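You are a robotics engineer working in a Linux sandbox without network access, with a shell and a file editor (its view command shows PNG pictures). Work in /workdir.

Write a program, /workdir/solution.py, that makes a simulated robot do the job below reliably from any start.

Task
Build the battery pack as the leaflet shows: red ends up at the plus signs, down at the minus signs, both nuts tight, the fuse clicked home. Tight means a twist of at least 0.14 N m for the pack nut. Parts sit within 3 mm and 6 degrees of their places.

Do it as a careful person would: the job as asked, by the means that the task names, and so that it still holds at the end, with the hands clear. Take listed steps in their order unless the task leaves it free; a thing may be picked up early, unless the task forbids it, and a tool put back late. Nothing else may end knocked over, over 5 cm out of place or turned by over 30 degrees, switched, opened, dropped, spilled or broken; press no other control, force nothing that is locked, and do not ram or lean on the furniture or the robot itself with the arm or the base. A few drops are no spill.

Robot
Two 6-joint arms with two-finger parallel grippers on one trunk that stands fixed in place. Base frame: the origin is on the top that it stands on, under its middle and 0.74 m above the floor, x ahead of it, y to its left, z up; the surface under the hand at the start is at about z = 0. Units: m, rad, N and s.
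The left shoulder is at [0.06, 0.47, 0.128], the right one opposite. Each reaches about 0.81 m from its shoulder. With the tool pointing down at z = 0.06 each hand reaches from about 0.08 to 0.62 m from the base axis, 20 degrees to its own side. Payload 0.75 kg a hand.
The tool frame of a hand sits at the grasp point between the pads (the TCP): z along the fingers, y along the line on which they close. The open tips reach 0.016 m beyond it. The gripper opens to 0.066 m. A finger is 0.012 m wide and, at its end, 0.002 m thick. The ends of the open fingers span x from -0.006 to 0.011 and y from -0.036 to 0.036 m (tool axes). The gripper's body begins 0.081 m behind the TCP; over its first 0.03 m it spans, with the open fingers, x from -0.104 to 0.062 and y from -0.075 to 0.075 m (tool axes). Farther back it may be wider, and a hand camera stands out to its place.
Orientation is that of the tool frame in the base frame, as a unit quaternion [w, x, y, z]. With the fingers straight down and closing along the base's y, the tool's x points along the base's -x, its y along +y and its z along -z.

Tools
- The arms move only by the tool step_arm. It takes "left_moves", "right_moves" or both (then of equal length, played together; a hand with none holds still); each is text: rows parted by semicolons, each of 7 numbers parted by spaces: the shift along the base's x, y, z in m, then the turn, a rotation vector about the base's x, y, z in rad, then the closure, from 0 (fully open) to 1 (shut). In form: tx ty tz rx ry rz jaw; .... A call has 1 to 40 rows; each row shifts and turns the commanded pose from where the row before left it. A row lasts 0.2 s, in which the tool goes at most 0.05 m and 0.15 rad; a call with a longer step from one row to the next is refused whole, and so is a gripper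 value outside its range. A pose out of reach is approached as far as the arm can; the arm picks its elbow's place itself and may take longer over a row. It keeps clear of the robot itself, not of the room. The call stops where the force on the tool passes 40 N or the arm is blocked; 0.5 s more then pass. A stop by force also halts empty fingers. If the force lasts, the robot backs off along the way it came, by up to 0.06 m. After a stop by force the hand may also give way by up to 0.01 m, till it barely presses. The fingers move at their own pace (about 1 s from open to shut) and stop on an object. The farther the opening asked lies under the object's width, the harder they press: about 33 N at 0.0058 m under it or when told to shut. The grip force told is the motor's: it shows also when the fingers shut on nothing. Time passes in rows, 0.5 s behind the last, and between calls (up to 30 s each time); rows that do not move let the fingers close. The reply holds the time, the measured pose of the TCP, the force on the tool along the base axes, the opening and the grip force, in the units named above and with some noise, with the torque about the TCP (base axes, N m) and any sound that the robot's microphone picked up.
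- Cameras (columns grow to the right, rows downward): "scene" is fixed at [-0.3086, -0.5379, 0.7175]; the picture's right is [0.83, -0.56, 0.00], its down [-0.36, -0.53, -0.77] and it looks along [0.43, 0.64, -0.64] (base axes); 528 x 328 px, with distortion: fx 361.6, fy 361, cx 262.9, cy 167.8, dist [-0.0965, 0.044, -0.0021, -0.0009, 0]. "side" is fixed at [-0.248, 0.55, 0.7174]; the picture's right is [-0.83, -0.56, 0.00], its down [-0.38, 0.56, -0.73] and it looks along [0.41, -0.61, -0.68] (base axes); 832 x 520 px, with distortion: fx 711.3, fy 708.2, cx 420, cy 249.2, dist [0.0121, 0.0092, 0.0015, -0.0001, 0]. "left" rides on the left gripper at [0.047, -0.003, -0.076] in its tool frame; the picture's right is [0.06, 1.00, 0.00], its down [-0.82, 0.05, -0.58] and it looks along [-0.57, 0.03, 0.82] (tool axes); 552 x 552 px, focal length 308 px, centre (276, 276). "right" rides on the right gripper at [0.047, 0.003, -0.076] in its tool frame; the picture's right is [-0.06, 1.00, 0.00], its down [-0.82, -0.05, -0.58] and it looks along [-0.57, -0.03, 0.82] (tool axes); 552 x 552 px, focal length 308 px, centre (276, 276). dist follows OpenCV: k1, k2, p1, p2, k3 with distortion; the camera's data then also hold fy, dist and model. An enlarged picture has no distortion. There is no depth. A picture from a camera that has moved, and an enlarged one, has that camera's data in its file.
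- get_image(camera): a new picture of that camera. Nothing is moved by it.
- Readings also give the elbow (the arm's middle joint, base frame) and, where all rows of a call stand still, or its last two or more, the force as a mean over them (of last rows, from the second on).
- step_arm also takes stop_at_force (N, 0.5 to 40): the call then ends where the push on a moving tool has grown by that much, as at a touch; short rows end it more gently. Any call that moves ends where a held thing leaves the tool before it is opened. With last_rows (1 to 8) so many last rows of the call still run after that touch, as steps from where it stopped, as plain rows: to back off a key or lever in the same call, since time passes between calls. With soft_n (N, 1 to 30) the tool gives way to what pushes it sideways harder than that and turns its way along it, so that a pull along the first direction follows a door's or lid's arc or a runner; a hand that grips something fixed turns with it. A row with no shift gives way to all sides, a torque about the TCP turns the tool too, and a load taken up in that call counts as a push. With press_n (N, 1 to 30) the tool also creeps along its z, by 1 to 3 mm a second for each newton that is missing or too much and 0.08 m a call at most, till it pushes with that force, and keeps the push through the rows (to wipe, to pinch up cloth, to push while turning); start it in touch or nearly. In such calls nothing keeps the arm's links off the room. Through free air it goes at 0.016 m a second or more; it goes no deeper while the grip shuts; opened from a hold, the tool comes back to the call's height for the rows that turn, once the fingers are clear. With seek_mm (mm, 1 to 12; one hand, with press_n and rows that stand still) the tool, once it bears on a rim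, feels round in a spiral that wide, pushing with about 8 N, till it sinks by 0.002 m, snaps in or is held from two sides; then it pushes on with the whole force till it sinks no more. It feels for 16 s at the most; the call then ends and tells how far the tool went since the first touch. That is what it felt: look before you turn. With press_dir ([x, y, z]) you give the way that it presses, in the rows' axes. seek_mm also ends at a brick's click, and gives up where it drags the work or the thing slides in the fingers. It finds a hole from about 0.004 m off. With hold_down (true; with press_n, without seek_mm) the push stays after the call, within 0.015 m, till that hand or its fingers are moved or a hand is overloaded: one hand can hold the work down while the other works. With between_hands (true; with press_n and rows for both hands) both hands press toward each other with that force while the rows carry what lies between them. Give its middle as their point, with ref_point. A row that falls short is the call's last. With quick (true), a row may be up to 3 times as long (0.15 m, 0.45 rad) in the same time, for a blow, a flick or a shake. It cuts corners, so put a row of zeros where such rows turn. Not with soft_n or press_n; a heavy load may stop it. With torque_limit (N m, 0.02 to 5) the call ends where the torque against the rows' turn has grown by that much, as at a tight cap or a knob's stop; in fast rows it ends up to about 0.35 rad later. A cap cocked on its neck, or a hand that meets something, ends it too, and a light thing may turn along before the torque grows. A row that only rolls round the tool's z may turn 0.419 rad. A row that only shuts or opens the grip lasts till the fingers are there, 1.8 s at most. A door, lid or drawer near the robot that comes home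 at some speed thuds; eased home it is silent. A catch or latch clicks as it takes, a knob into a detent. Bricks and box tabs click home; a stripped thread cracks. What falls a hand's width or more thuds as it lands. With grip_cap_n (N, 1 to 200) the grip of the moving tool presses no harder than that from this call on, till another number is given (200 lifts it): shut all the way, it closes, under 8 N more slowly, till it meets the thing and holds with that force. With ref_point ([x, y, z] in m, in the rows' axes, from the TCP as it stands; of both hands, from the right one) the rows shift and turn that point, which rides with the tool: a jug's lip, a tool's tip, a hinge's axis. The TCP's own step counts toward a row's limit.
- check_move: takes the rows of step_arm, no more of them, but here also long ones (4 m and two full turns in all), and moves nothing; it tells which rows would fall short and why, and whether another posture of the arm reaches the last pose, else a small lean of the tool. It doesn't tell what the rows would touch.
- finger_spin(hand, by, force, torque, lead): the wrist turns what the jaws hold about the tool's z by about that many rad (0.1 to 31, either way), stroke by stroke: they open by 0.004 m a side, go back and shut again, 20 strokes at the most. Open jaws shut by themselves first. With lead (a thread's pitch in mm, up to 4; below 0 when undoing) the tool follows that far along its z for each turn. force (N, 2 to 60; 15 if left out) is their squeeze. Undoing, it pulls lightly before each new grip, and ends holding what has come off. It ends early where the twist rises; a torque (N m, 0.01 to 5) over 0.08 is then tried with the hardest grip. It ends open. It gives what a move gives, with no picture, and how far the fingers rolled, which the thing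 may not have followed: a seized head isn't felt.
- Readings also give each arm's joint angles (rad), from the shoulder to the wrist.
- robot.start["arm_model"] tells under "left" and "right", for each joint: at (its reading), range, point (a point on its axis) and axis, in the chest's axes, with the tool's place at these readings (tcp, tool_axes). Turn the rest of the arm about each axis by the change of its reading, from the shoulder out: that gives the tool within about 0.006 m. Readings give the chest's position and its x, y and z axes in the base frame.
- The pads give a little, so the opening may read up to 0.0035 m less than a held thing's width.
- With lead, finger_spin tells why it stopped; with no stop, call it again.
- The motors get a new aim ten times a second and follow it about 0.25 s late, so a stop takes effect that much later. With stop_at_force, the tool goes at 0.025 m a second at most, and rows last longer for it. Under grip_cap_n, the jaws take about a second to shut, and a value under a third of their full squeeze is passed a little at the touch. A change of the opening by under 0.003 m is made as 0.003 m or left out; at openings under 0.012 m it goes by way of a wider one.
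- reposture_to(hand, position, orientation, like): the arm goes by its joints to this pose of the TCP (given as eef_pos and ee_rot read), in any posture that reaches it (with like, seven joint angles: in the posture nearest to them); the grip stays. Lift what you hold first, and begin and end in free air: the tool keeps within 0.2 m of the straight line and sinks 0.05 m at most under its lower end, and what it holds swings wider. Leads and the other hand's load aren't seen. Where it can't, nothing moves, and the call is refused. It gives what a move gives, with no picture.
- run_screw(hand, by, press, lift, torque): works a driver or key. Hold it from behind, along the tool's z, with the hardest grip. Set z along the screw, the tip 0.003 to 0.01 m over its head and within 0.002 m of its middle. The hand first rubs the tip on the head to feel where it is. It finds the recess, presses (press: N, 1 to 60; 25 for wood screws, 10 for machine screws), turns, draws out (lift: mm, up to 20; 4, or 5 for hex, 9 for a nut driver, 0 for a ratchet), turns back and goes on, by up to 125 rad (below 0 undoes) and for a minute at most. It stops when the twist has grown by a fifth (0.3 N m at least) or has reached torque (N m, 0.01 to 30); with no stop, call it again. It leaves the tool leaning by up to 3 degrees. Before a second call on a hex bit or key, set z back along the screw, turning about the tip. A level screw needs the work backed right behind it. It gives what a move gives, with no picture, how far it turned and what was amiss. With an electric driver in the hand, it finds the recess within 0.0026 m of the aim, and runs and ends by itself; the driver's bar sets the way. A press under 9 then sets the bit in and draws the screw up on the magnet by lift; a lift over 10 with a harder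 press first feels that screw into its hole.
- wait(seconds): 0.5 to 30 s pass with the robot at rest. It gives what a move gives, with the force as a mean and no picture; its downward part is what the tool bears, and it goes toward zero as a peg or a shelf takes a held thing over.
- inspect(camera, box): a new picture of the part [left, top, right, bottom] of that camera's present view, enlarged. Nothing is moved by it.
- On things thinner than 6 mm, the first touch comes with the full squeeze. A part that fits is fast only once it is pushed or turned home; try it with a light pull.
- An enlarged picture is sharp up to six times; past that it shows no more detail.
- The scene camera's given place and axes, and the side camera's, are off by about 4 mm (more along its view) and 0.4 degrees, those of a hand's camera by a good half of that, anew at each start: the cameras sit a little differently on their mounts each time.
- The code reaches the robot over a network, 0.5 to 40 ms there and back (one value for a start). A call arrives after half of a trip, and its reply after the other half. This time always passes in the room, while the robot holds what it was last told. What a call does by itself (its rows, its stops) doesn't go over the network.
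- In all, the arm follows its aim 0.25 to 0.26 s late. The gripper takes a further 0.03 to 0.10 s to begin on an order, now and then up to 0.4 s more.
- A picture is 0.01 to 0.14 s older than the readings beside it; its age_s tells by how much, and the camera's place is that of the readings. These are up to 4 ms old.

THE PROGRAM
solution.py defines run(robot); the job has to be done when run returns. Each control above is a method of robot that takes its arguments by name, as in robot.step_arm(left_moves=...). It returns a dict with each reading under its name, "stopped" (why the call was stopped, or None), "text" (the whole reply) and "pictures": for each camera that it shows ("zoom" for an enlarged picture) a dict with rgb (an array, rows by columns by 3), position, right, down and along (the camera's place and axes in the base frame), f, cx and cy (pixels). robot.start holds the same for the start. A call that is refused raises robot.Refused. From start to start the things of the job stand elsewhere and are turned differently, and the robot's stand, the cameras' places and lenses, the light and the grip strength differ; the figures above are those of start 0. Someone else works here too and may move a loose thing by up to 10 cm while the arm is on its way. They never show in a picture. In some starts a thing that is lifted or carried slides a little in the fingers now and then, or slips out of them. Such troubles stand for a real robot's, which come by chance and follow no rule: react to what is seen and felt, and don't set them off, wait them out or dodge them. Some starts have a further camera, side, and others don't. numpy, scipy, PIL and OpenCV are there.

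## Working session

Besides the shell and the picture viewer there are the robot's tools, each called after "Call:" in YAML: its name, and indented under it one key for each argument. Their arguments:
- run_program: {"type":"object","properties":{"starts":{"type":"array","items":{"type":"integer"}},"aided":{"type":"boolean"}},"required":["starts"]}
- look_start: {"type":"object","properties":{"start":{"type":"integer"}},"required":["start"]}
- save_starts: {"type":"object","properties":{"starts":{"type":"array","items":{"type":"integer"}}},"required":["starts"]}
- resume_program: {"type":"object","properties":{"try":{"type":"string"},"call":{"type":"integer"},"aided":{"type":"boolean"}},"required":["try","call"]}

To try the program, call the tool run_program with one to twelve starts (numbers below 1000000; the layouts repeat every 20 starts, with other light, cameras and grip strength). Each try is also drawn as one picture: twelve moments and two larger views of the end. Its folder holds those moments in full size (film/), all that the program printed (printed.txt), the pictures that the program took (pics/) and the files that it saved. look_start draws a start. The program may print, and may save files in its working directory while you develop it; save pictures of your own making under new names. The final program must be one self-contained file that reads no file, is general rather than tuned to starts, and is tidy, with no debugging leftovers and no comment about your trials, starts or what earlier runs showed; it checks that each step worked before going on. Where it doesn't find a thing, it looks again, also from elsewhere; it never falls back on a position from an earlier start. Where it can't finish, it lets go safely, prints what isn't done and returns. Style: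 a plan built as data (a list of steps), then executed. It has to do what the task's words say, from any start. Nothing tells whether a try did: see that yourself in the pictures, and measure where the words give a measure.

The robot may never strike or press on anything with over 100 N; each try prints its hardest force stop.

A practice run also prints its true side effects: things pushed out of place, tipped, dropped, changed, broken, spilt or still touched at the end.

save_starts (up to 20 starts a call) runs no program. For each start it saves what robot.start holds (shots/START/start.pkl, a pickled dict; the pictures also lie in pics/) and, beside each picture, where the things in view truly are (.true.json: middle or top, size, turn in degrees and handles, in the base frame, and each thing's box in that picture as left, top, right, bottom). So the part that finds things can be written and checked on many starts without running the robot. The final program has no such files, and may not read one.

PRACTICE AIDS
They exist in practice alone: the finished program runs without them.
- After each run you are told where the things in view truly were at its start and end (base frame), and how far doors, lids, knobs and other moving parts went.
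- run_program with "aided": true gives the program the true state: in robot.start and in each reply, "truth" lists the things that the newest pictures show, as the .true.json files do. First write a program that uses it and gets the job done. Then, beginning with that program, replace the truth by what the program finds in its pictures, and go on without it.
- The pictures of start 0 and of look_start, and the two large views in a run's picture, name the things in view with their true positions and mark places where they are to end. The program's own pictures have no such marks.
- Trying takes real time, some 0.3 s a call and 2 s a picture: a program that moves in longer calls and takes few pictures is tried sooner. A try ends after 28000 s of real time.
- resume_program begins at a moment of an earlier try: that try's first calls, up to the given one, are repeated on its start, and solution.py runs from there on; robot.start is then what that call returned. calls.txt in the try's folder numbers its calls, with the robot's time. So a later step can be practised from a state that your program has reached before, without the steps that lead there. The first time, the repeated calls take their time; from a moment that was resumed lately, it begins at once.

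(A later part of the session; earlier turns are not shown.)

Call:
run_program:
  starts: [1008,1020,1041,1062,1083,1104,1125,1146,1167,1189,1211,1237]

```text
start 1008: the program ran to its end; ended at 1340 s after 885 calls; force stops 0; side effects: none; picture: runs/045_start1008/film.png
truly, at the start (base frame, m): cell holder middle [0.155, -0.018, 0.047], turned -6.0 degrees; pack cell middle [0.187, 0.138, 0.037], turned 140.0 degrees; pack cell middle [0.115, 0.197, 0.037], turned -171.0 degrees; pack cell middle [0.177, 0.197, 0.037], turned 49.0 degrees; pack cell middle [0.212, 0.251, 0.037], turned -85.0 degrees; pack cell middle [0.238, 0.164, 0.037], turned -123.0 degrees; pack cell middle [0.125, 0.265, 0.037], turned -42.0 degrees; contact plate middle [0.25, -0.191, 0.009], turned -76.0 degrees; protection board middle [0.245, -0.18, 0.018], turned 17.0 degrees; blade fuse middle [0.135, -0.273, 0.014], turned -76.0 degrees; pack nut middle [0.108, -0.171, 0.011], turned -76.0 degrees; pack nut middle [0.121, -0.219, 0.011], turned -76.0 degrees; battery pack leaflet middle [0.443, -0.023, 0.133], turned -93.0 degrees; cell tray middle [0.181, 0.197, 0.009], turned -85.0 degrees; lid tray middle [0.192, -0.206, 0.008], turned -76.0 degrees
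truly, at the end (base frame, m): cell holder middle [0.183, -0.001, 0.047], turned -46.0 degrees; pack cell middle [0.192, 0.007, 0.041], turned 19.0 degrees; pack cell middle [0.174, -0.009, 0.041], turned 50.0 degrees; pack cell middle [0.208, -0.01, 0.041], turned 127.0 degrees; pack cell middle [0.158, 0.008, 0.041], turned -140.0 degrees; pack cell middle [0.175, 0.024, 0.041], turned -59.0 degrees; pack cell middle [0.191, -0.026, 0.041], turned -146.0 degrees; contact plate middle [0.183, -0.001, 0.074], turned 134.0 degrees; protection board middle [0.184, -0.001, 0.085], turned -46.0 degrees; blade fuse middle [0.177, -0.007, 0.094], turned 135.0 degrees; pack nut middle [0.147, 0.036, 0.089], turned -56.0 degrees; pack nut middle [0.219, -0.038, 0.089], turned -42.0 degrees; lid tray middle [0.192, -0.206, 0.008], turned -75.0 degrees; cell tray middle [0.181, 0.199, 0.009], turned -85.0 degrees; battery pack leaflet middle [0.443, -0.023, 0.133], turned -93.0 degrees
Trouble while trying to tighten the second nut: the holder is not where it was.
The pack is built.

start 1020: the program ran to its end; ended at 1043 s after 655 calls; force stops 0; side effects: none; picture: runs/045_start1020/film.png
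truly, at the start (base frame, m): cell holder middle [0.125, 0.017, 0.047], turned -132.0 degrees; pack cell middle [0.144, 0.196, 0.037], turned 167.0 degrees; pack cell middle [0.074, 0.217, 0.037], turned -170.0 degrees; pack cell middle [0.121, 0.298, 0.037], turned -2.0 degrees; pack cell middle [0.146, 0.23, 0.037], turned 6.0 degrees; pack cell middle [0.22, 0.119, 0.033], turned 121.0 degrees; pack cell middle [0.121, 0.111, 0.033], turned -79.0 degrees; contact plate middle [0.201, -0.2, 0.009], turned -92.0 degrees; protection board middle [0.127, -0.27, 0.016], turned 112.0 degrees; blade fuse middle [0.067, -0.246, 0.014], turned -92.0 degrees; pack nut middle [0.097, -0.161, 0.011], turned -79.0 degrees; pack nut middle [0.028, -0.187, 0.009], turned 70.0 degrees; battery pack leaflet middle [0.381, 0.031, 0.133], turned -91.0 degrees; cell tray middle [0.14, 0.225, 0.009], turned -90.0 degrees; lid tray middle [0.141, -0.198, 0.008], turned -92.0 degrees
truly, at the end (base frame, m): cell holder middle [0.14, 0.002, 0.047], turned -108.0 degrees; pack cell middle [0.145, -0.024, 0.041], turned 100.0 degrees; pack cell middle [0.129, 0.006, 0.041], turned 107.0 degrees; pack cell middle [0.122, -0.017, 0.041], turned 12.0 degrees; pack cell middle [0.136, 0.029, 0.041], turned -74.0 degrees; pack cell middle [0.159, 0.021, 0.041], turned 25.0 degrees; pack cell middle [0.152, -0.002, 0.041], turned 8.0 degrees; contact plate middle [0.141, 0.002, 0.074], turned -108.0 degrees; protection board middle [0.141, 0.001, 0.085], turned -108.0 degrees; blade fuse middle [0.132, 0.004, 0.094], turned -108.0 degrees; pack nut middle [0.156, 0.052, 0.089], turned -21.0 degrees; pack nut middle [0.124, -0.047, 0.089], turned -89.0 degrees; cell tray middle [0.14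, 0.226, 0.009], turned -90.0 degrees; lid tray middle [0.142, -0.199, 0.008], turned -92.0 degrees; battery pack leaflet middle [0.381, 0.031, 0.133], turned -91.0 degrees
The pack is built.

start 1041: the program ran to its end; ended at 1200 s after 790 calls; force stops 0; side effects: none; picture: runs/045_start1041/film.png
truly, at the start (base frame, m): cell holder middle [0.23, 0.066, 0.047], turned 171.0 degrees; pack cell middle [0.205, 0.304, 0.037], turned -89.0 degrees; pack cell middle [0.242, 0.212, 0.037], turned -71.0 degrees; pack cell middle [0.282, 0.16, 0.033], turned 51.0 degrees; pack cell middle [0.173, 0.266, 0.037], turned 75.0 degrees; pack cell middle [0.275, 0.255, 0.037], turned -89.0 degrees; pack cell middle [0.309, 0.204, 0.037], turned 178.0 degrees; contact plate middle [0.3, -0.14, 0.009], turned -90.0 degrees; protection board middle [0.285, -0.206, 0.018], turned 17.0 degrees; blade fuse middle [0.168, -0.19, 0.014], turned -90.0 degrees; pack nut middle [0.188, -0.073, 0.011], turned -52.0 degrees; pack nut middle [0.168, -0.135, 0.011], turned -90.0 degrees; battery pack leaflet middle [0.482, 0.161, 0.133], turned -95.0 degrees; lid tray middle [0.24, -0.14, 0.008], turned -90.0 degrees; cell tray middle [0.24, 0.254, 0.009], turned -89.0 degrees
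truly, at the end (base frame, m): cell holder middle [0.199, 0.012, 0.047], turned 158.0 degrees; pack cell middle [0.182, 0.031, 0.041], turned 156.0 degrees; pack cell middle [0.217, -0.009, 0.041], turned -101.0 degrees; pack cell middle [0.195, 0.0, 0.041], turned 119.0 degrees; pack cell middle [0.226, 0.013, 0.041], turned 68.0 degrees; pack cell middle [0.204, 0.022, 0.041], turned -174.0 degrees; pack cell middle [0.172, 0.009, 0.041], turned -20.0 degrees; contact plate middle [0.199, 0.011, 0.074], turned 158.0 degrees; protection board middle [0.199, 0.011, 0.085], turned 158.0 degrees; blade fuse middle [0.202, 0.019, 0.094], turned 157.0 degrees; pack nut middle [0.247, -0.008, 0.089], turned -129.0 degrees; pack nut middle [0.151, 0.031, 0.089], turned -149.0 degrees; cell tray middle [0.24, 0.254, 0.009], turned -89.0 degrees; lid tray middle [0.24, -0.14, 0.008], turned -90.0 degrees; battery pack leaflet middle [0.482, 0.161, 0.133], turned -95.0 degrees
Trouble while trying to put on the board: the board is not where it was.
The pack is built.

start 1062: the program ran to its end; ended at 1190 s after 795 calls; force stops 0; side effects: none; picture: runs/045_start1062/film.png
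truly, at the start (base frame, m): cell holder middle [0.198, -0.002, 0.047], turned 127.0 degrees; pack cell middle [0.103, 0.239, 0.037], turned 16.0 degrees; pack cell middle [0.176, 0.278, 0.037], turned 32.0 degrees; pack cell middle [0.134, 0.278, 0.037], turned -139.0 degrees; pack cell middle [0.201, 0.11, 0.033], turned -128.0 degrees; pack cell middle [0.102, 0.179, 0.037], turned -79.0 degrees; pack cell middle [0.224, 0.145, 0.037], turned 25.0 degrees; contact plate middle [0.25, -0.19, 0.009], turned -90.0 degrees; protection board middle [0.205, -0.284, 0.013], turned 110.0 degrees; blade fuse middle [0.118, -0.24, 0.014], turned -90.0 degrees; pack nut middle [0.16, -0.14, 0.011], turned 171.0 degrees; pack nut middle [0.118, -0.185, 0.011], turned -90.0 degrees; battery pack leaflet middle [0.427, 0.024, 0.133], turned -93.0 degrees; lid tray middle [0.19, -0.19, 0.008], turned -90.0 degrees; cell tray middle [0.17, 0.205, 0.009], turned -90.0 degrees
truly, at the end (base frame, m): cell holder middle [0.195, 0.006, 0.047], turned 123.0 degrees; pack cell middle [0.205, 0.012, 0.041], turned 35.0 degrees; pack cell middle [0.218, -0.008, 0.041], turned 79.0 degrees; pack cell middle [0.192, 0.032, 0.041], turned 104.0 degrees; pack cell middle [0.185, -0.001, 0.041], turned -51.0 degrees; pack cell middle [0.172, 0.019, 0.041], turned -96.0 degrees; pack cell middle [0.198, -0.021, 0.041], turned -20.0 degrees; contact plate middle [0.194, 0.006, 0.074], turned 123.0 degrees; protection board middle [0.195, 0.005, 0.085], turned 123.0 degrees; blade fuse middle [0.202, 0.01, 0.094], turned 123.0 degrees; pack nut middle [0.166, 0.049, 0.089], turned 2.0 degrees; pack nut middle [0.224, -0.038, 0.089], turned -87.0 degrees; cell tray middle [0.17, 0.206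, 0.009], turned -90.0 degrees; lid tray middle [0.19, -0.19, 0.008], turned -90.0 degrees; battery pack leaflet middle [0.427, 0.024, 0.133], turned -93.0 degrees
Trouble while trying to put on the second nut: the nut is not seen in the fingers.
Trouble while trying to put on the second nut: the nut is not seen in the fingers.
The pack is built.

start 1083: the program ran to its end; ended at 1116 s after 732 calls; force stops 0; side effects: none; picture: runs/045_start1083/film.png
truly, at the start (base frame, m): cell holder middle [0.188, -0.011, 0.047], turned 102.0 degrees; pack cell middle [0.126, 0.254, 0.037], turned -4.0 degrees; pack cell middle [0.271, 0.181, 0.037], turned -79.0 degrees; pack cell middle [0.188, 0.244, 0.037], turned -100.0 degrees; pack cell middle [0.232, 0.15, 0.037], turned -26.0 degrees; pack cell middle [0.175, 0.301, 0.033], turned -100.0 degrees; pack cell middle [0.28, 0.252, 0.033], turned 106.0 degrees; contact plate middle [0.25, -0.19, 0.009], turned -90.0 degrees; protection board middle [0.153, -0.157, 0.021], turned -15.0 degrees; blade fuse middle [0.118, -0.24, 0.014], turned -90.0 degrees; pack nut middle [0.106, -0.113, 0.011], turned -166.0 degrees; pack nut middle [0.132, -0.172, 0.011], turned 73.0 degrees; battery pack leaflet middle [0.426, -0.009, 0.133], turned -86.0 degrees; lid tray middle [0.19, -0.19, 0.008], turned -90.0 degrees; cell tray middle [0.198, 0.208, 0.009], turned -75.0 degrees
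truly, at the end (base frame, m): cell holder middle [0.174, 0.008, 0.047], turned 121.0 degrees; pack cell middle [0.184, 0.014, 0.041], turned 32.0 degrees; pack cell middle [0.176, -0.019, 0.041], turned 94.0 degrees; pack cell middle [0.151, 0.022, 0.041], turned -78.0 degrees; pack cell middle [0.164, 0.002, 0.041], turned -146.0 degrees; pack cell middle [0.172, 0.034, 0.041], turned -54.0 degrees; pack cell middle [0.197, -0.007, 0.041], turned 46.0 degrees; contact plate middle [0.173, 0.008, 0.074], turned 121.0 degrees; protection board middle [0.173, 0.008, 0.085], turned 121.0 degrees; blade fuse middle [0.181, 0.012, 0.094], turned 121.0 degrees; pack nut middle [0.201, -0.037, 0.089], turned 179.0 degrees; pack nut middle [0.148, 0.053, 0.089], turned -25.0 degrees; cell tray middle [0.198, 0.208, 0.009], turned -75.0 degrees; lid tray middle [0.189, -0.189, 0.008], turned -90.0 degrees; battery pack leaflet middle [0.426, -0.009, 0.133], turned -86.0 degrees
The pack is built.

start 1104: the program ran to its end; ended at 1394 s after 918 calls; force stops 0; side effects: none; picture: runs/045_start1104/film.png
truly, at the start (base frame, m): cell holder middle [0.257, 0.055, 0.047], turned 136.0 degrees; pack cell middle [0.289, 0.347, 0.033], turned -153.0 degrees; pack cell middle [0.239, 0.216, 0.037], turned -123.0 degrees; pack cell middle [0.181, 0.192, 0.037], turned 159.0 degrees; pack cell middle [0.316, 0.288, 0.037], turned -51.0 degrees; pack cell middle [0.303, 0.232, 0.037], turned -77.0 degrees; pack cell middle [0.246, 0.157, 0.033], turned -131.0 degrees; contact plate middle [0.294, -0.154, 0.009], turned -94.0 degrees; protection board middle [0.218, -0.091, 0.018], turned -28.0 degrees; blade fuse middle [0.159, -0.195,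 0.014], turned -94.0 degrees; pack nut middle [0.124, -0.041, 0.007], turned 53.0 degrees; pack nut middle [0.146, -0.141, 0.011], turned -117.0 degrees; battery pack leaflet middle [0.481, 0.142, 0.133], turned -93.0 degrees; lid tray middle [0.234, -0.15, 0.008], turned -94.0 degrees; cell tray middle [0.246, 0.253, 0.009], turned -95.0 degrees
truly, at the end (base frame, m): cell holder middle [0.241, 0.017, 0.047], turned 140.0 degrees; pack cell middle [0.231, 0.041, 0.041], turned -119.0 degrees; pack cell middle [0.215, 0.023, 0.041], turned -51.0 degrees; pack cell middle [0.252, -0.008, 0.041], turned 20.0 degrees; pack cell middle [0.267, 0.01, 0.041], turned 165.0 degrees; pack cell middle [0.249, 0.026, 0.041], turned 142.0 degrees; pack cell middle [0.234, 0.008, 0.041], turned 98.0 degrees; contact plate middle [0.241, 0.017, 0.074], turned 139.0 degrees; protection board middle [0.241, 0.017, 0.085], turned 140.0 degrees; blade fuse middle [0.247, 0.024, 0.094], turned 140.0 degrees; pack nut middle [0.281, -0.017, 0.089], turned -156.0 degrees; pack nut middle [0.202, 0.051, 0.089], turned -28.0 degrees; cell tray middle [0.246, 0.253, 0.009], turned -95.0 degrees; lid tray middle [0.234, -0.15, 0.008], turned -94.0 degrees; battery pack leaflet middle [0.481, 0.142, 0.133], turned -93.0 degrees
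Trouble while trying to tighten the second nut: the holder is not where it was.
The pack is built.

start 1125: the program ran to its end; ended at 1126 s after 749 calls; force stops 0; side effects: none; picture: runs/045_start1125/film.png
truly, at the start (base frame, m): cell holder middle [0.285, 0.049, 0.047], turned 178.0 degrees; pack cell middle [0.348, 0.159, 0.033], turned 136.0 degrees; pack cell middle [0.29, 0.197, 0.037], turned 92.0 degrees; pack cell middle [0.232, 0.161, 0.033], turned -170.0 degrees; pack cell middle [0.293, 0.298, 0.037], turned -172.0 degrees; pack cell middle [0.278, 0.239, 0.037], turned 55.0 degrees; pack cell middle [0.325, 0.205, 0.037], turned -90.0 degrees; contact plate middle [0.35, -0.14, 0.009], turned -90.0 degrees; protection board middle [0.307, -0.205, 0.017], turned -115.0 degrees; blade fuse middle [0.218, -0.19, 0.014], turned -90.0 degrees; pack nut middle [0.225, -0.063, 0.011], turned -131.0 degrees; pack nut middle [0.202, -0.164, 0.011], turned 173.0 degrees; cell tray middle [0.29, 0.255, 0.009], turned -90.0 degrees; lid tray middle [0.29, -0.14, 0.008], turned -90.0 degrees; battery pack leaflet middle [0.529, 0.126, 0.133], turned -90.0 degrees
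truly, at the end (base frame, m): cell holder middle [0.24, 0.009, 0.047], turned 144.0 degrees; pack cell middle [0.252, -0.016, 0.041], turned 95.0 degrees; pack cell middle [0.213, 0.013, 0.041], turned -128.0 degrees; pack cell middle [0.233, -0.001, 0.041], turned -102.0 degrees; pack cell middle [0.228, 0.032, 0.041], turned -137.0 degrees; pack cell middle [0.266, 0.004, 0.041], turned -71.0 degrees; pack cell middle [0.247, 0.018, 0.041], turned -4.0 degrees; contact plate middle [0.239, 0.008, 0.074], turned -37.0 degrees; protection board middle [0.239, 0.008, 0.085], turned 143.0 degrees; blade fuse middle [0.244, 0.016, 0.094], turned 143.0 degrees; pack nut middle [0.282, -0.022, 0.089], turned 60.0 degrees; pack nut middle [0.198, 0.039, 0.089], turned 109.0 degrees; cell tray middle [0.289, 0.256, 0.009], turned -90.0 degrees; lid tray middle [0.289, -0.142, 0.008], turned -89.0 degrees; battery pack leaflet middle [0.529, 0.126, 0.133], turned -90.0 degrees
The pack is built.

start 1146: the program ran to its end; ended at 1075 s after 690 calls; force stops 0; side effects: none; picture: runs/045_start1146/film.png
truly, at the start (base frame, m): cell holder middle [0.231, 0.053, 0.047], turned -35.0 degrees; pack cell middle [0.205, 0.305, 0.037], turned -90.0 degrees; pack cell middle [0.205, 0.255, 0.037], turned -90.0 degrees; pack cell middle [0.3, 0.255, 0.037], turned 166.0 degrees; pack cell middle [0.304, 0.322, 0.037], turned -29.0 degrees; pack cell middle [0.241, 0.207, 0.037], turned -25.0 degrees; pack cell middle [0.306, 0.209, 0.037], turned -176.0 degrees; contact plate middle [0.3, -0.14, 0.009], turned -90.0 degrees; protection board middle [0.28, -0.227, 0.014], turned -162.0 degrees; blade fuse middle [0.168, -0.19, 0.014],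 turned -90.0 degrees; pack nut middle [0.188, -0.126, 0.011], turned 78.0 degrees; pack nut middle [0.236, -0.159, 0.011], turned -169.0 degrees; battery pack leaflet middle [0.482, 0.123, 0.133], turned -93.0 degrees; lid tray middle [0.24, -0.14, 0.008], turned -90.0 degrees; cell tray middle [0.24, 0.255, 0.009], turned -90.0 degrees
truly, at the end (base frame, m): cell holder middle [0.227, 0.016, 0.047], turned -41.0 degrees; pack cell middle [0.201, 0.023, 0.041], turned -130.0 degrees; pack cell middle [0.253, 0.009, 0.041], turned -87.0 degrees; pack cell middle [0.219, 0.007, 0.041], turned -147.0 degrees; pack cell middle [0.237, -0.009, 0.041], turned 6.0 degrees; pack cell middle [0.235, 0.025, 0.041], turned 38.0 degrees; pack cell middle [0.217, 0.041, 0.041], turned 133.0 degrees; contact plate middle [0.228, 0.016, 0.074], turned -41.0 degrees; protection board middle [0.228, 0.016, 0.085], turned -41.0 degrees; blade fuse middle [0.222, 0.009, 0.094], turned 139.0 degrees; pack nut middle [0.188, 0.05, 0.089], turned -86.0 degrees; pack nut middle [0.267, -0.018, 0.089], turned 46.0 degrees; cell tray middle [0.24, 0.255, 0.009], turned -90.0 degrees; lid tray middle [0.241, -0.14, 0.008], turned -90.0 degrees; battery pack leaflet middle [0.482, 0.123, 0.133], turned -93.0 degrees
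The pack is built.

start 1167: the program ran to its end; ended at 1188 s after 773 calls; force stops 0; side effects: none; picture: runs/045_start1167/film.png
truly, at the start (base frame, m): cell holder middle [0.275, 0.062, 0.047], turned 171.0 degrees; pack cell middle [0.2, 0.2, 0.033], turned 32.0 degrees; pack cell middle [0.234, 0.16, 0.033], turned -16.0 degrees; pack cell middle [0.345, 0.321, 0.037], turned 73.0 degrees; pack cell middle [0.291, 0.205, 0.037], turned -123.0 degrees; pack cell middle [0.292, 0.241, 0.037], turned -173.0 degrees; pack cell middle [0.2, 0.335, 0.033], turned 75.0 degrees; contact plate middle [0.35, -0.14, 0.009], turned -90.0 degrees; protection board middle [0.341, -0.229, 0.014], turned -103.0 degrees; blade fuse middle [0.218, -0.19, 0.014], turned -90.0 degrees; pack nut middle [0.246, -0.068, 0.011], turned 34.0 degrees; pack nut middle [0.176, -0.125, 0.009], turned -89.0 degrees; lid tray middle [0.29, -0.14, 0.008], turned -90.0 degrees; battery pack leaflet middle [0.535, 0.09, 0.133], turned -86.0 degrees; cell tray middle [0.29, 0.255, 0.009], turned -90.0 degrees
truly, at the end (base frame, m): cell holder middle [0.256, 0.017, 0.047], turned 145.0 degrees; pack cell middle [0.269, -0.007, 0.041], turned 151.0 degrees; pack cell middle [0.249, 0.007, 0.041], turned -133.0 degrees; pack cell middle [0.244, 0.04, 0.041], turned 111.0 degrees; pack cell middle [0.23, 0.021, 0.041], turned -91.0 degrees; pack cell middle [0.263, 0.027, 0.041], turned 18.0 degrees; pack cell middle [0.283, 0.013, 0.041], turned 42.0 degrees; contact plate middle [0.256, 0.017, 0.074], turned 145.0 degrees; protection board middle [0.256, 0.017, 0.085], turned 145.0 degrees; blade fuse middle [0.261, 0.024, 0.094], turned 145.0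 degrees; pack nut middle [0.214, 0.047, 0.089], turned 108.0 degrees; pack nut middle [0.299, -0.013, 0.089], turned -71.0 degrees; cell tray middle [0.29, 0.255, 0.009], turned -90.0 degrees; lid tray middle [0.29, -0.139, 0.008], turned -90.0 degrees
The pack is built.

start 1189: the program ran to its end; ended at 1217 s after 791 calls; force stops 0; side effects: none; picture: runs/045_start1189/film.png
truly, at the start (base frame, m): cell holder middle [0.276, 0.05, 0.047], turned 88.0 degrees; pack cell middle [0.349, 0.309, 0.037], turned 162.0 degrees; pack cell middle [0.272, 0.24, 0.037], turned 86.0 degrees; pack cell middle [0.323, 0.159, 0.033], turned -34.0 degrees; pack cell middle [0.296, 0.301, 0.037], turned -21.0 degrees; pack cell middle [0.357, 0.222, 0.037], turned -154.0 degrees; pack cell middle [0.29, 0.201, 0.037], turned 50.0 degrees; contact plate middle [0.35, -0.14, 0.009], turned -90.0 degrees; protection board middle [0.356, -0.081, 0.018], turned 168.0 degrees; blade fuse middle [0.218, -0.19, 0.014], turned -90.0 degrees; pack nut middle [0.201, -0.083, 0.011], turned -171.0 degrees; pack nut middle [0.218, -0.135, 0.011], turned -90.0 degrees; battery pack leaflet middle [0.537, 0.002, 0.133], turned -89.0 degrees; cell tray middle [0.29, 0.255, 0.009], turned -90.0 degrees; lid tray middle [0.29, -0.14, 0.008], turned -90.0 degrees
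truly, at the end (base frame, m): cell holder middle [0.217, 0.024, 0.047], turned 135.0 degrees; pack cell middle [0.242, 0.015, 0.041], turned 27.0 degrees; pack cell middle [0.209, 0.049, 0.041], turned -33.0 degrees; pack cell middle [0.208, 0.015, 0.041], turned -169.0 degrees; pack cell middle [0.225, 0.032, 0.041], turned 123.0 degrees; pack cell middle [0.192, 0.032, 0.041], turned 32.0 degrees; pack cell middle [0.225, -0.002, 0.041], turned 98.0 degrees; contact plate middle [0.216, 0.023, 0.074], turned 135.0 degrees; protection board middle [0.216, 0.023, 0.085], turned 135.0 degrees; blade fuse middle [0.223, 0.03, 0.094], turned 135.0 degrees; pack nut middle [0.254, -0.013, 0.089], turned -140.0 degrees; pack nut middle [0.18, 0.06, 0.089], turned -20.0 degrees; cell tray middle [0.29, 0.255, 0.009], turned -90.0 degrees; lid tray middle [0.29, -0.14, 0.008], turned -90.0 degrees
Trouble while trying to put in a cell of the back row: the cell slipped out of the fingers.
The pack is built.

start 1211: the program ran to its end; ended at 1198 s after 772 calls; force stops 0; side effects: none; picture: runs/045_start1211/film.png
truly, at the start (base frame, m): cell holder middle [0.292, -0.016, 0.047], turned 15.0 degrees; pack cell middle [0.381, 0.182, 0.033], turned -5.0 degrees; pack cell middle [0.306, 0.196, 0.037], turned 57.0 degrees; pack cell middle [0.255, 0.105, 0.037], turned -90.0 degrees; pack cell middle [0.223, 0.134, 0.037], turned 95.0 degrees; pack cell middle [0.247, 0.177, 0.037], turned -27.0 degrees; pack cell middle [0.345, 0.227, 0.037], turned -95.0 degrees; contact plate middle [0.341, -0.252, 0.009], turned 90.0 degrees; protection board middle [0.199, -0.158, 0.018], turned -177.0 degrees; blade fuse middle [0.214, -0.276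, 0.014], turned -93.0 degrees; pack nut middle [0.197, -0.228, 0.011], turned 14.0 degrees; cell tray middle [0.29, 0.155, 0.009], turned -90.0 degrees; battery pack leaflet middle [0.527, -0.021, 0.133], turned -92.0 degrees; lid tray middle [0.289, -0.23, 0.008], turned -93.0 degrees
truly, at the end (base frame, m): cell holder middle [0.263, -0.004, 0.047], turned -24.0 degrees; pack cell middle [0.236, -0.005, 0.041], turned 151.0 degrees; pack cell middle [0.258, -0.015, 0.041], turned 37.0 degrees; pack cell middle [0.268, 0.007, 0.041], turned 138.0 degrees; pack cell middle [0.246, 0.017, 0.041], turned 88.0 degrees; pack cell middle [0.29, -0.003, 0.041], turned -162.0 degrees; pack cell middle [0.28, -0.024, 0.041], turned -32.0 degrees; contact plate middle [0.263, -0.003, 0.074], turned 156.0 degrees; protection board middle [0.264, -0.003, 0.085], turned -24.0 degrees; blade fuse middle [0.26, -0.011, 0.095], turned -25.0 degrees; pack nut middle [0.31, -0.025, 0.089], turned -51.0 degrees; pack nut middle [0.216, 0.018, 0.089], turned -136.0 degrees; lid tray middle [0.29, -0.231, 0.008], turned -93.0 degrees; cell tray middle [0.29, 0.155, 0.009], turned -90.0 degrees
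The pack is built.

start 1237: the program ran to its end; ended at 1124 s after 780 calls; force stops 0; side effects: none; picture: runs/045_start1237/film.png
truly, at the start (base frame, m): cell holder middle [0.213, 0.014, 0.047], turned -18.0 degrees; pack cell middle [0.204, 0.228, 0.037], turned -179.0 degrees; pack cell middle [0.149, 0.292, 0.033], turned 0.0 degrees; pack cell middle [0.18, 0.14, 0.037], turned -162.0 degrees; pack cell middle [0.15, 0.187, 0.033], turned -116.0 degrees; pack cell middle [0.275, 0.205, 0.037], turned -90.0 degrees; pack cell middle [0.327, 0.112, 0.033], turned -164.0 degrees; contact plate middle [0.3, -0.19, 0.009], turned -90.0 degrees; protection board middle [0.258, -0.29, 0.012], turned 23.0 degrees; blade fuse middle [0.168, -0.24, 0.014], turned -90.0 degrees; pack nut middle [0.168, -0.135, 0.011], turned -90.0 degrees; pack nut middle [0.121, -0.189, 0.007], turned 50.0 degrees; battery pack leaflet middle [0.485, 0.097, 0.133], turned -87.0 degrees; lid tray middle [0.24, -0.19, 0.008], turned -90.0 degrees; cell tray middle [0.24, 0.205, 0.009], turned -90.0 degrees
truly, at the end (base frame, m): cell holder middle [0.219, 0.008, 0.047], turned -34.0 degrees; pack cell middle [0.192, 0.012, 0.041], turned -113.0 degrees; pack cell middle [0.232, -0.015, 0.041], turned 67.0 degrees; pack cell middle [0.226, 0.018, 0.041], turned -77.0 degrees; pack cell middle [0.245, 0.005, 0.041], turned -54.0 degrees; pack cell middle [0.212, -0.002, 0.041], turned 117.0 degrees; pack cell middle [0.206, 0.032, 0.041], turned -3.0 degrees; contact plate middle [0.219, 0.008, 0.074], turned -35.0 degrees; protection board middle [0.219, 0.008, 0.085], turned -34.0 degrees; blade fuse middle [0.214, 0.001, 0.094], turned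 145.0 degrees; pack nut middle [0.176, 0.037, 0.089], turned -19.0 degrees; pack nut middle [0.262, -0.021, 0.089], turned -39.0 degrees; lid tray middle [0.241, -0.19, 0.008], turned -90.0 degrees; cell tray middle [0.24, 0.205, 0.009], turned -90.0 degrees; battery pack leaflet middle [0.485, 0.097, 0.133], turned -87.0 degrees
The pack is built.
```

```bash
cd /workdir/dev; cat t107.py; python t107.py 045; python -c "
from PIL import Image; print(Image.open('t.png').size)"
```

```text
# polarity sheet from the program's own pictures: the last zoom on the holder before the plate is fetched
import sys,glob,json,cv2,numpy as np,os
out=[]
for d in sorted(glob.glob('/workdir/runs/'+sys.argv[1]+'*')):
    name=d.split('/')[-1]; rows=[]
    for f in sorted(glob.glob(d+'/pics/*.png'),key=lambda f:int(os.path.basename(f).split('_')[0])):
        n=int(os.path.basename(f).split('_')[0])
        if n<200: continue
        im=cv2.resize(cv2.imread(f),(330,330),interpolation=cv2.INTER_AREA); h=cv2.cvtColor(im,cv2.COLOR_BGR2HSV)
        j=json.load(open(f[:-3]+'json')); p,a=np.array(j['position']),np.array(j['along'])
        hit=p+a*(0.03-p[2])/a[2]
        blue=((h[...,0]>100)&(h[...,0]<125)&(h[...,1]>90)&(h[...,2]>90)).mean()
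        rows.append((n,f,im,blue,hit))
    k=next(i for i,r in enumerate(rows) if r[3]>0.06 and 'zoom' in r[1])
    back=int(dict(a.split('=') for a in sys.argv[2:]).get(name[-3:],0))
    c=[r for r in rows[:k] if 'zoom' in r[1] and abs(r[4][1])<0.11][-1-back]
    im=c[2]
    for col,t in(((0,0,0),3),((0,255,255),1)): cv2.putText(im,name+' '+str(c[0]),(3,14),0,.45,col,t)
    out.append(im)
while len(out)%4: out.append(0*out[0])
cv2.imwrite('t.png',np.vstack([np.hstack(out[i:i+4]) for i in range(0,len(out),4)]))
(1320, 990)
```

View /workdir/dev/t.png

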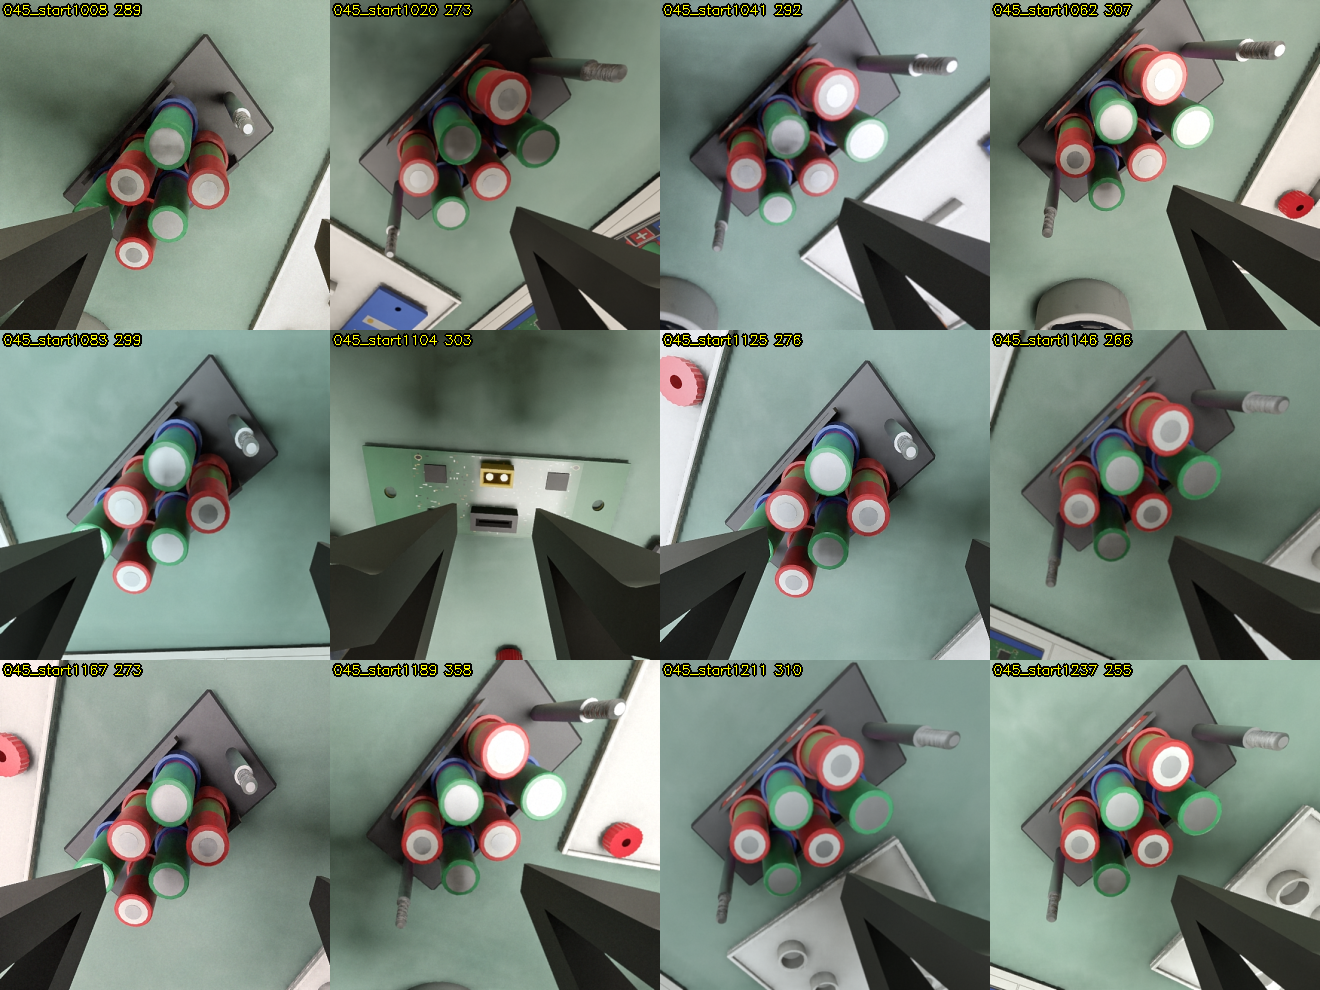

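View /workdir/runs/045_start1008/film.png

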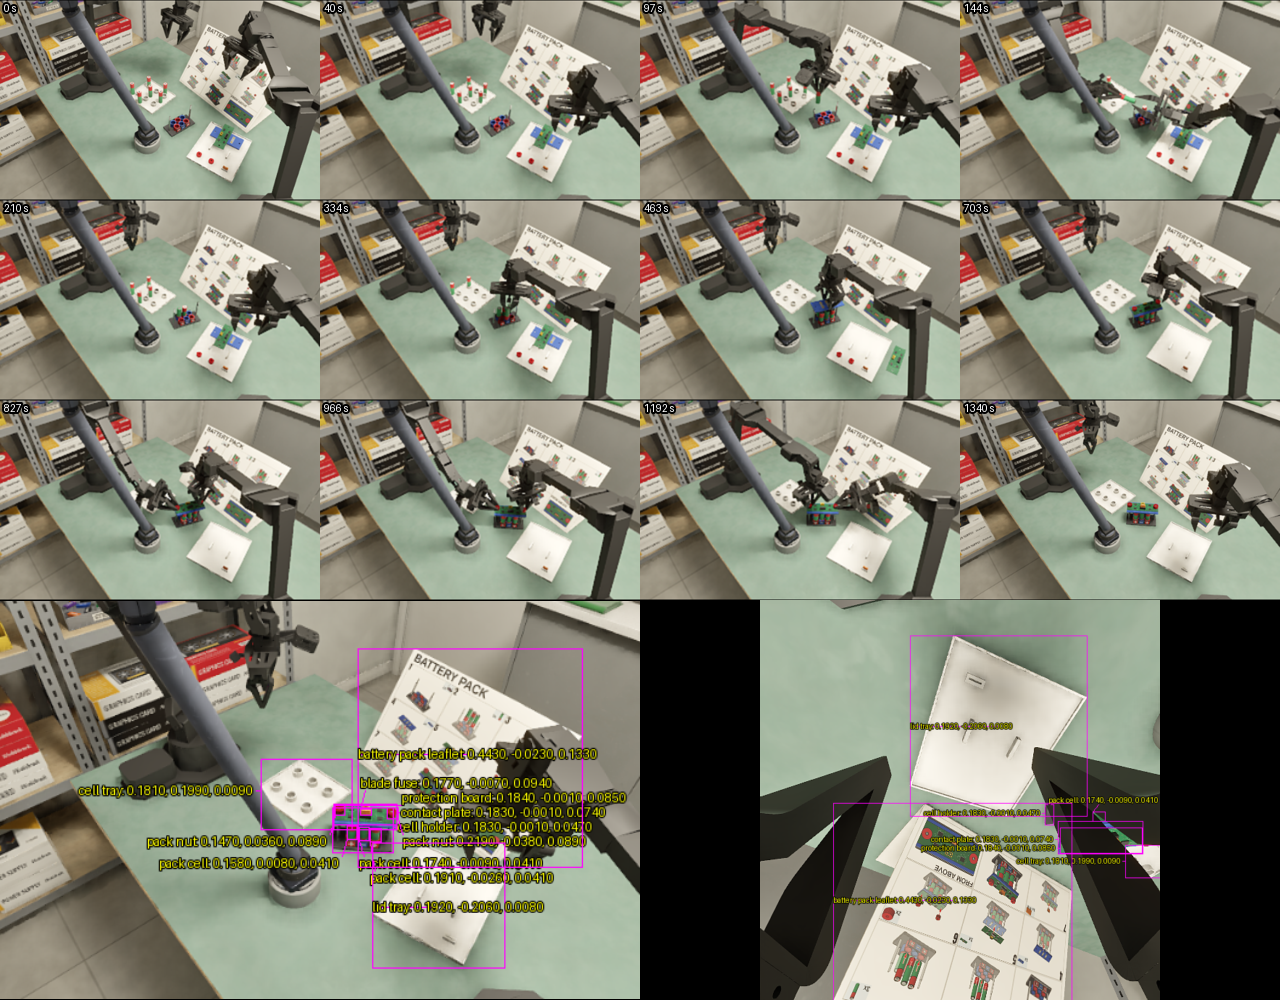

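```bash
cd /workdir/dev; cat t108.py; python t108.py 045_start1104 270-303; python -c "
from PIL import Image; print(Image.open('t.png').size)"
```

```text
import sys,glob,cv2,numpy as np,os
d=glob.glob('/workdir/runs/'+sys.argv[1]+'*')[0]; out=[]
for rng in sys.argv[2:]:
    a,b=map(int,rng.split('-'))
    for f in sorted(glob.glob(d+'/pics/*.png'),key=lambda f:int(os.path.basename(f).split('_')[0])):
        n=int(os.path.basename(f).split('_')[0])
        if a<=n<=b:
            im=cv2.resize(cv2.imread(f),(260,260),interpolation=cv2.INTER_AREA)
            for col,t in(((0,0,0),3),((0,255,255),1)): cv2.putText(im,os.path.basename(f),(3,14),0,.45,col,t)
            out.append(im)
while len(out)%5: out.append(0*out[0])
print(len(out)); cv2.imwrite('t.png',np.vstack([np.hstack(out[i:i+5]) for i in range(0,len(out),5)]))
10
(1300, 520)
```

View /workdir/dev/t.png

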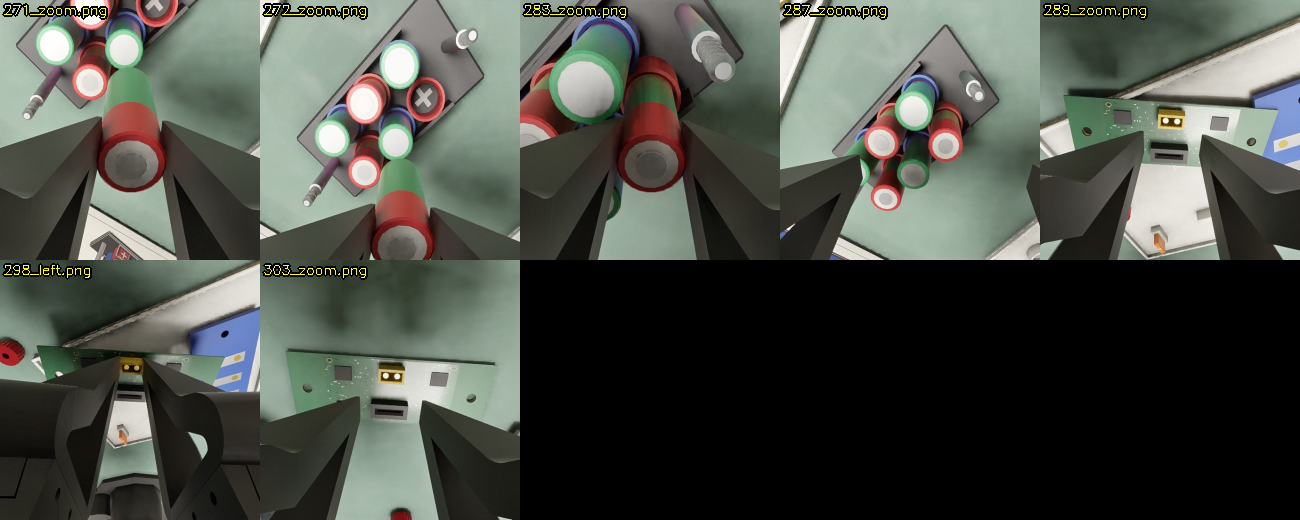

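```bash
cd /workdir/runs; for d in 045_start1008 045_start1104 045_start1062; do echo $d; cat $d/printed.txt; head -3 $d/calls.txt | cut -c1-200; done; ls 045_start1008
```

```text
045_start1008
Trouble while trying to tighten the second nut: the holder is not where it was.
The pack is built.
1 1.8 s step_arm
2 1.8 s get_image
3 5.4 s step_arm
045_start1104
Trouble while trying to tighten the second nut: the holder is not where it was.
The pack is built.
1 3.5 s step_arm
2 5.2 s step_arm
3 5.2 s get_image
045_start1062
Trouble while trying to put on the second nut: the nut is not seen in the fingers.
Trouble while trying to put on the second nut: the nut is not seen in the fingers.
The pack is built.
1 3.2 s step_arm
2 5.3 s step_arm
3 5.3 s get_image
calls.txt
film
film.png
pics
printed.txt
solution.py
```

```bash
cd /workdir/runs; for d in 045_start1008 045_start1104; do echo $d; awk '$1>540 && $4!="step_arm"{printf "%s:%s(%d) ", $1, substr($4,1,3), $2}' $d/calls.txt; echo; done
```

```text
045_start1008
549:ins(873) 562:ins(888) 575:ins(903) 587:ins(918) 598:ins(931) 611:ins(946) 622:ins(959) 633:ins(972) 644:ins(985) 655:ins(999) 672:ins(1026) 678:get(1035) 680:get(1038) 682:get(1040) 684:get(1042) 687:ins(1052) 697:ins(1068) 700:ins(1080) 706:ins(1088) 721:ins(1114) 723:ins(1120) 730:ins(1129) 736:ins(1140) 740:ins(1147) 748:ins(1161) 762:ins(1179) 773:ins(1192) 785:ins(1206) 795:ins(1218) 806:ins(1231) 816:ins(1243) 826:ins(1255) 837:ins(1268) 852:ins(1290) 855:ins(1297) 863:ins(1311) 864:ins(1311) 866:ins(1313) 867:ins(1314) 884:ins(1336) 
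045_start1104
545:ins(876) 557:ins(890) 569:ins(904) 582:ins(920) 591:ins(930) 602:ins(944) 613:ins(957) 621:ins(966) 639:ins(995) 645:get(1004) 647:get(1007) 649:get(1009) 651:get(1012) 653:ins(1016) 664:ins(1033) 667:ins(1041) 674:ins(1050) 690:ins(1070) 701:ins(1083) 712:ins(1096) 730:ins(1126) 733:ins(1137) 740:ins(1146) 747:ins(1157) 752:ins(1166) 758:ins(1176) 763:ins(1185) 769:ins(1194) 775:ins(1204) 782:ins(1217) 796:ins(1235) 807:ins(1248) 818:ins(1261) 831:ins(1277) 844:ins(1292) 857:ins(1308) 870:ins(1323) 886:ins(1349) 888:ins(1352) 895:ins(1365) 896:ins(1365) 898:ins(1367) 899:ins(1367) 917:ins(1390) 
```

```bash
cd /workdir/dev; python - <<'E'
import cv2,glob,numpy as np
out=[]
for d,ns in (('045_start1008',(655,672,687,697,700,706)),('045_start1104',(621,639,653,664,667,674))):
    for n in ns:
        f=glob.glob(f'/workdir/runs/{d}/pics/{n}_*.png')[0]; im=cv2.resize(cv2.imread(f),(420,420),interpolation=cv2.INTER_AREA)
        for col,t in(((0,0,0),3),((0,255,255),1)): cv2.putText(im,d[-4:]+' '+str(n),(3,14),0,.5,col,t)
        out.append(im)
out=[out[i] for i in (0,1,2,6,7,8)]
cv2.imwrite('t.png',np.vstack([np.hstack(out[i:i+3]) for i in range(0,len(out),3)]))
E
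```

```text
Traceback (most recent call last):
  File "<stdin>", line 5, in <module>
IndexError: list index out of range
```

View /workdir/dev/t.png

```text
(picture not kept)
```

```bash
cd /workdir/runs; for d in 045_start1008 045_start1104; do ls $d/pics/*.png | xargs -n1 basename | sort -n | awk -F_ '$1>440{printf "%s ", $0}' | sed 's/.png//g'; echo; echo; done
```

```text
442_zoom 446_zoom 450_zoom 455_zoom 461_zoom 463_zoom 470_zoom 471_zoom 472_zoom 474_zoom 475_zoom 476_zoom 487_zoom 491_zoom 493_zoom 501_zoom 508_zoom 513_zoom 518_zoom 524_zoom 529_zoom 534_zoom 537_zoom 544_zoom 550_zoom 554_zoom 558_zoom 562_zoom 566_zoom 571_zoom 587_zoom 601_zoom 614_zoom 627_zoom 640_zoom 651_zoom 664_zoom 675_zoom 687_zoom 698_zoom 709_zoom 727_zoom 733_left 735_right 737_left 739_right 742_zoom 752_zoom 756_zoom 762_zoom 777_zoom 779_zoom 786_zoom 793_zoom 797_zoom 805_zoom 819_zoom 831_zoom 843_zoom 853_zoom 864_zoom 874_zoom 884_zoom 896_zoom 911_zoom 914_zoom 922_zoom 923_zoom 925_zoom 926_zoom 944_zoom 

445_zoom 446_zoom 447_zoom 449_zoom 450_zoom 451_zoom 468_zoom 472_zoom 474_zoom 482_zoom 485_zoom 488_zoom 491_zoom 498_zoom 504_zoom 508_zoom 511_zoom 518_zoom 524_zoom 528_zoom 532_zoom 538_zoom 542_zoom 548_zoom 554_zoom 570_zoom 583_zoom 596_zoom 608_zoom 621_zoom 634_zoom 643_zoom 655_zoom 666_zoom 674_zoom 693_zoom 699_left 701_right 703_left 705_right 707_zoom 718_zoom 721_zoom 729_zoom 745_zoom 756_zoom 767_zoom 786_zoom 789_zoom 796_zoom 803_zoom 809_zoom 815_zoom 820_zoom 826_zoom 832_zoom 839_zoom 854_zoom 865_zoom 876_zoom 889_zoom 903_zoom 916_zoom 929_zoom 945_zoom 947_zoom 955_zoom 956_zoom 958_zoom 959_zoom 977_zoom 
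```

```bash
cd /workdir/dev; python - <<'E'
import cv2,glob,numpy as np
out=[]
for d,ns in (('045_start1008',(513,709,727,742)),('045_start1104',(491,674,693,707))):
    for n in ns:
        f=glob.glob(f'/workdir/runs/{d}/pics/{n}_*.png')[0]; im=cv2.resize(cv2.imread(f),(340,340),interpolation=cv2.INTER_AREA)
        for col,t in(((0,0,0),3),((0,255,255),1)): cv2.putText(im,d[-4:]+' '+str(n),(3,14),0,.5,col,t)
        out.append(im)
cv2.imwrite('t2.png',np.vstack([np.hstack(out[i:i+4]) for i in range(0,len(out),4)]))
E
```

```text
(no output)
```

View /workdir/dev/t2.png

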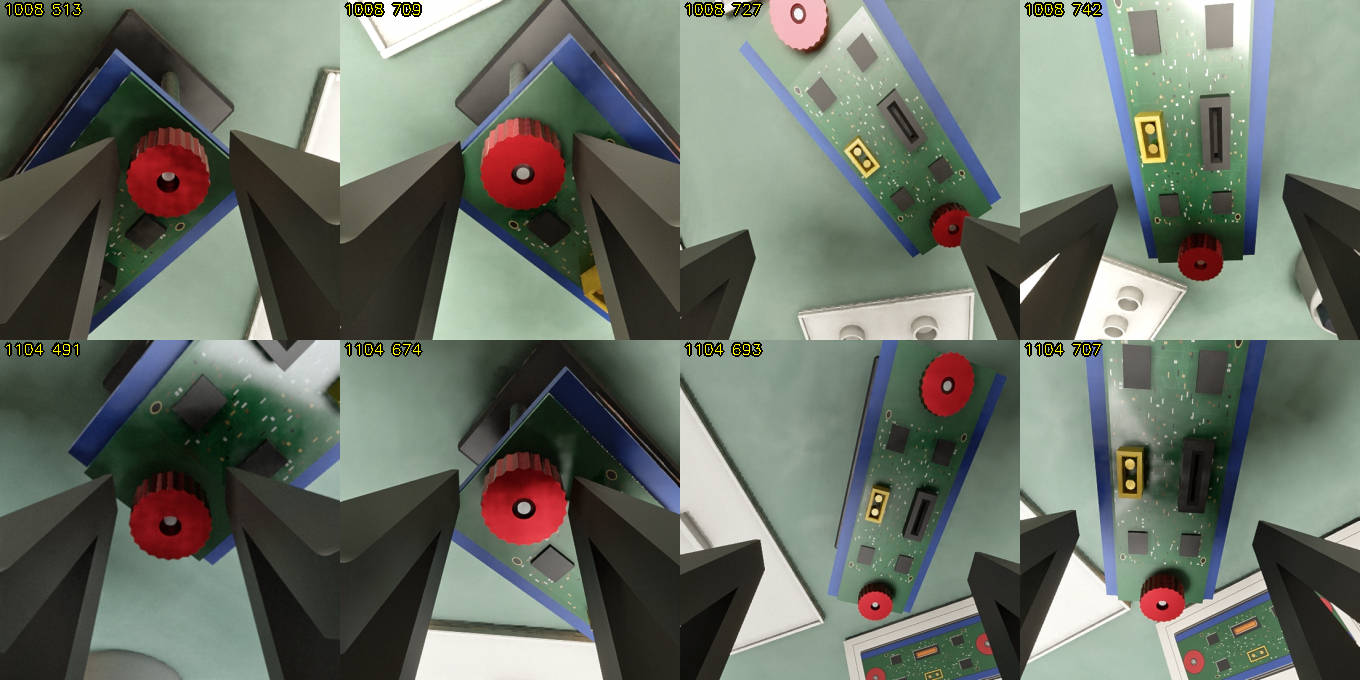

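```bash
cd /workdir; cmp solution.py dev/final_045.py && echo same
```

```text
same
```

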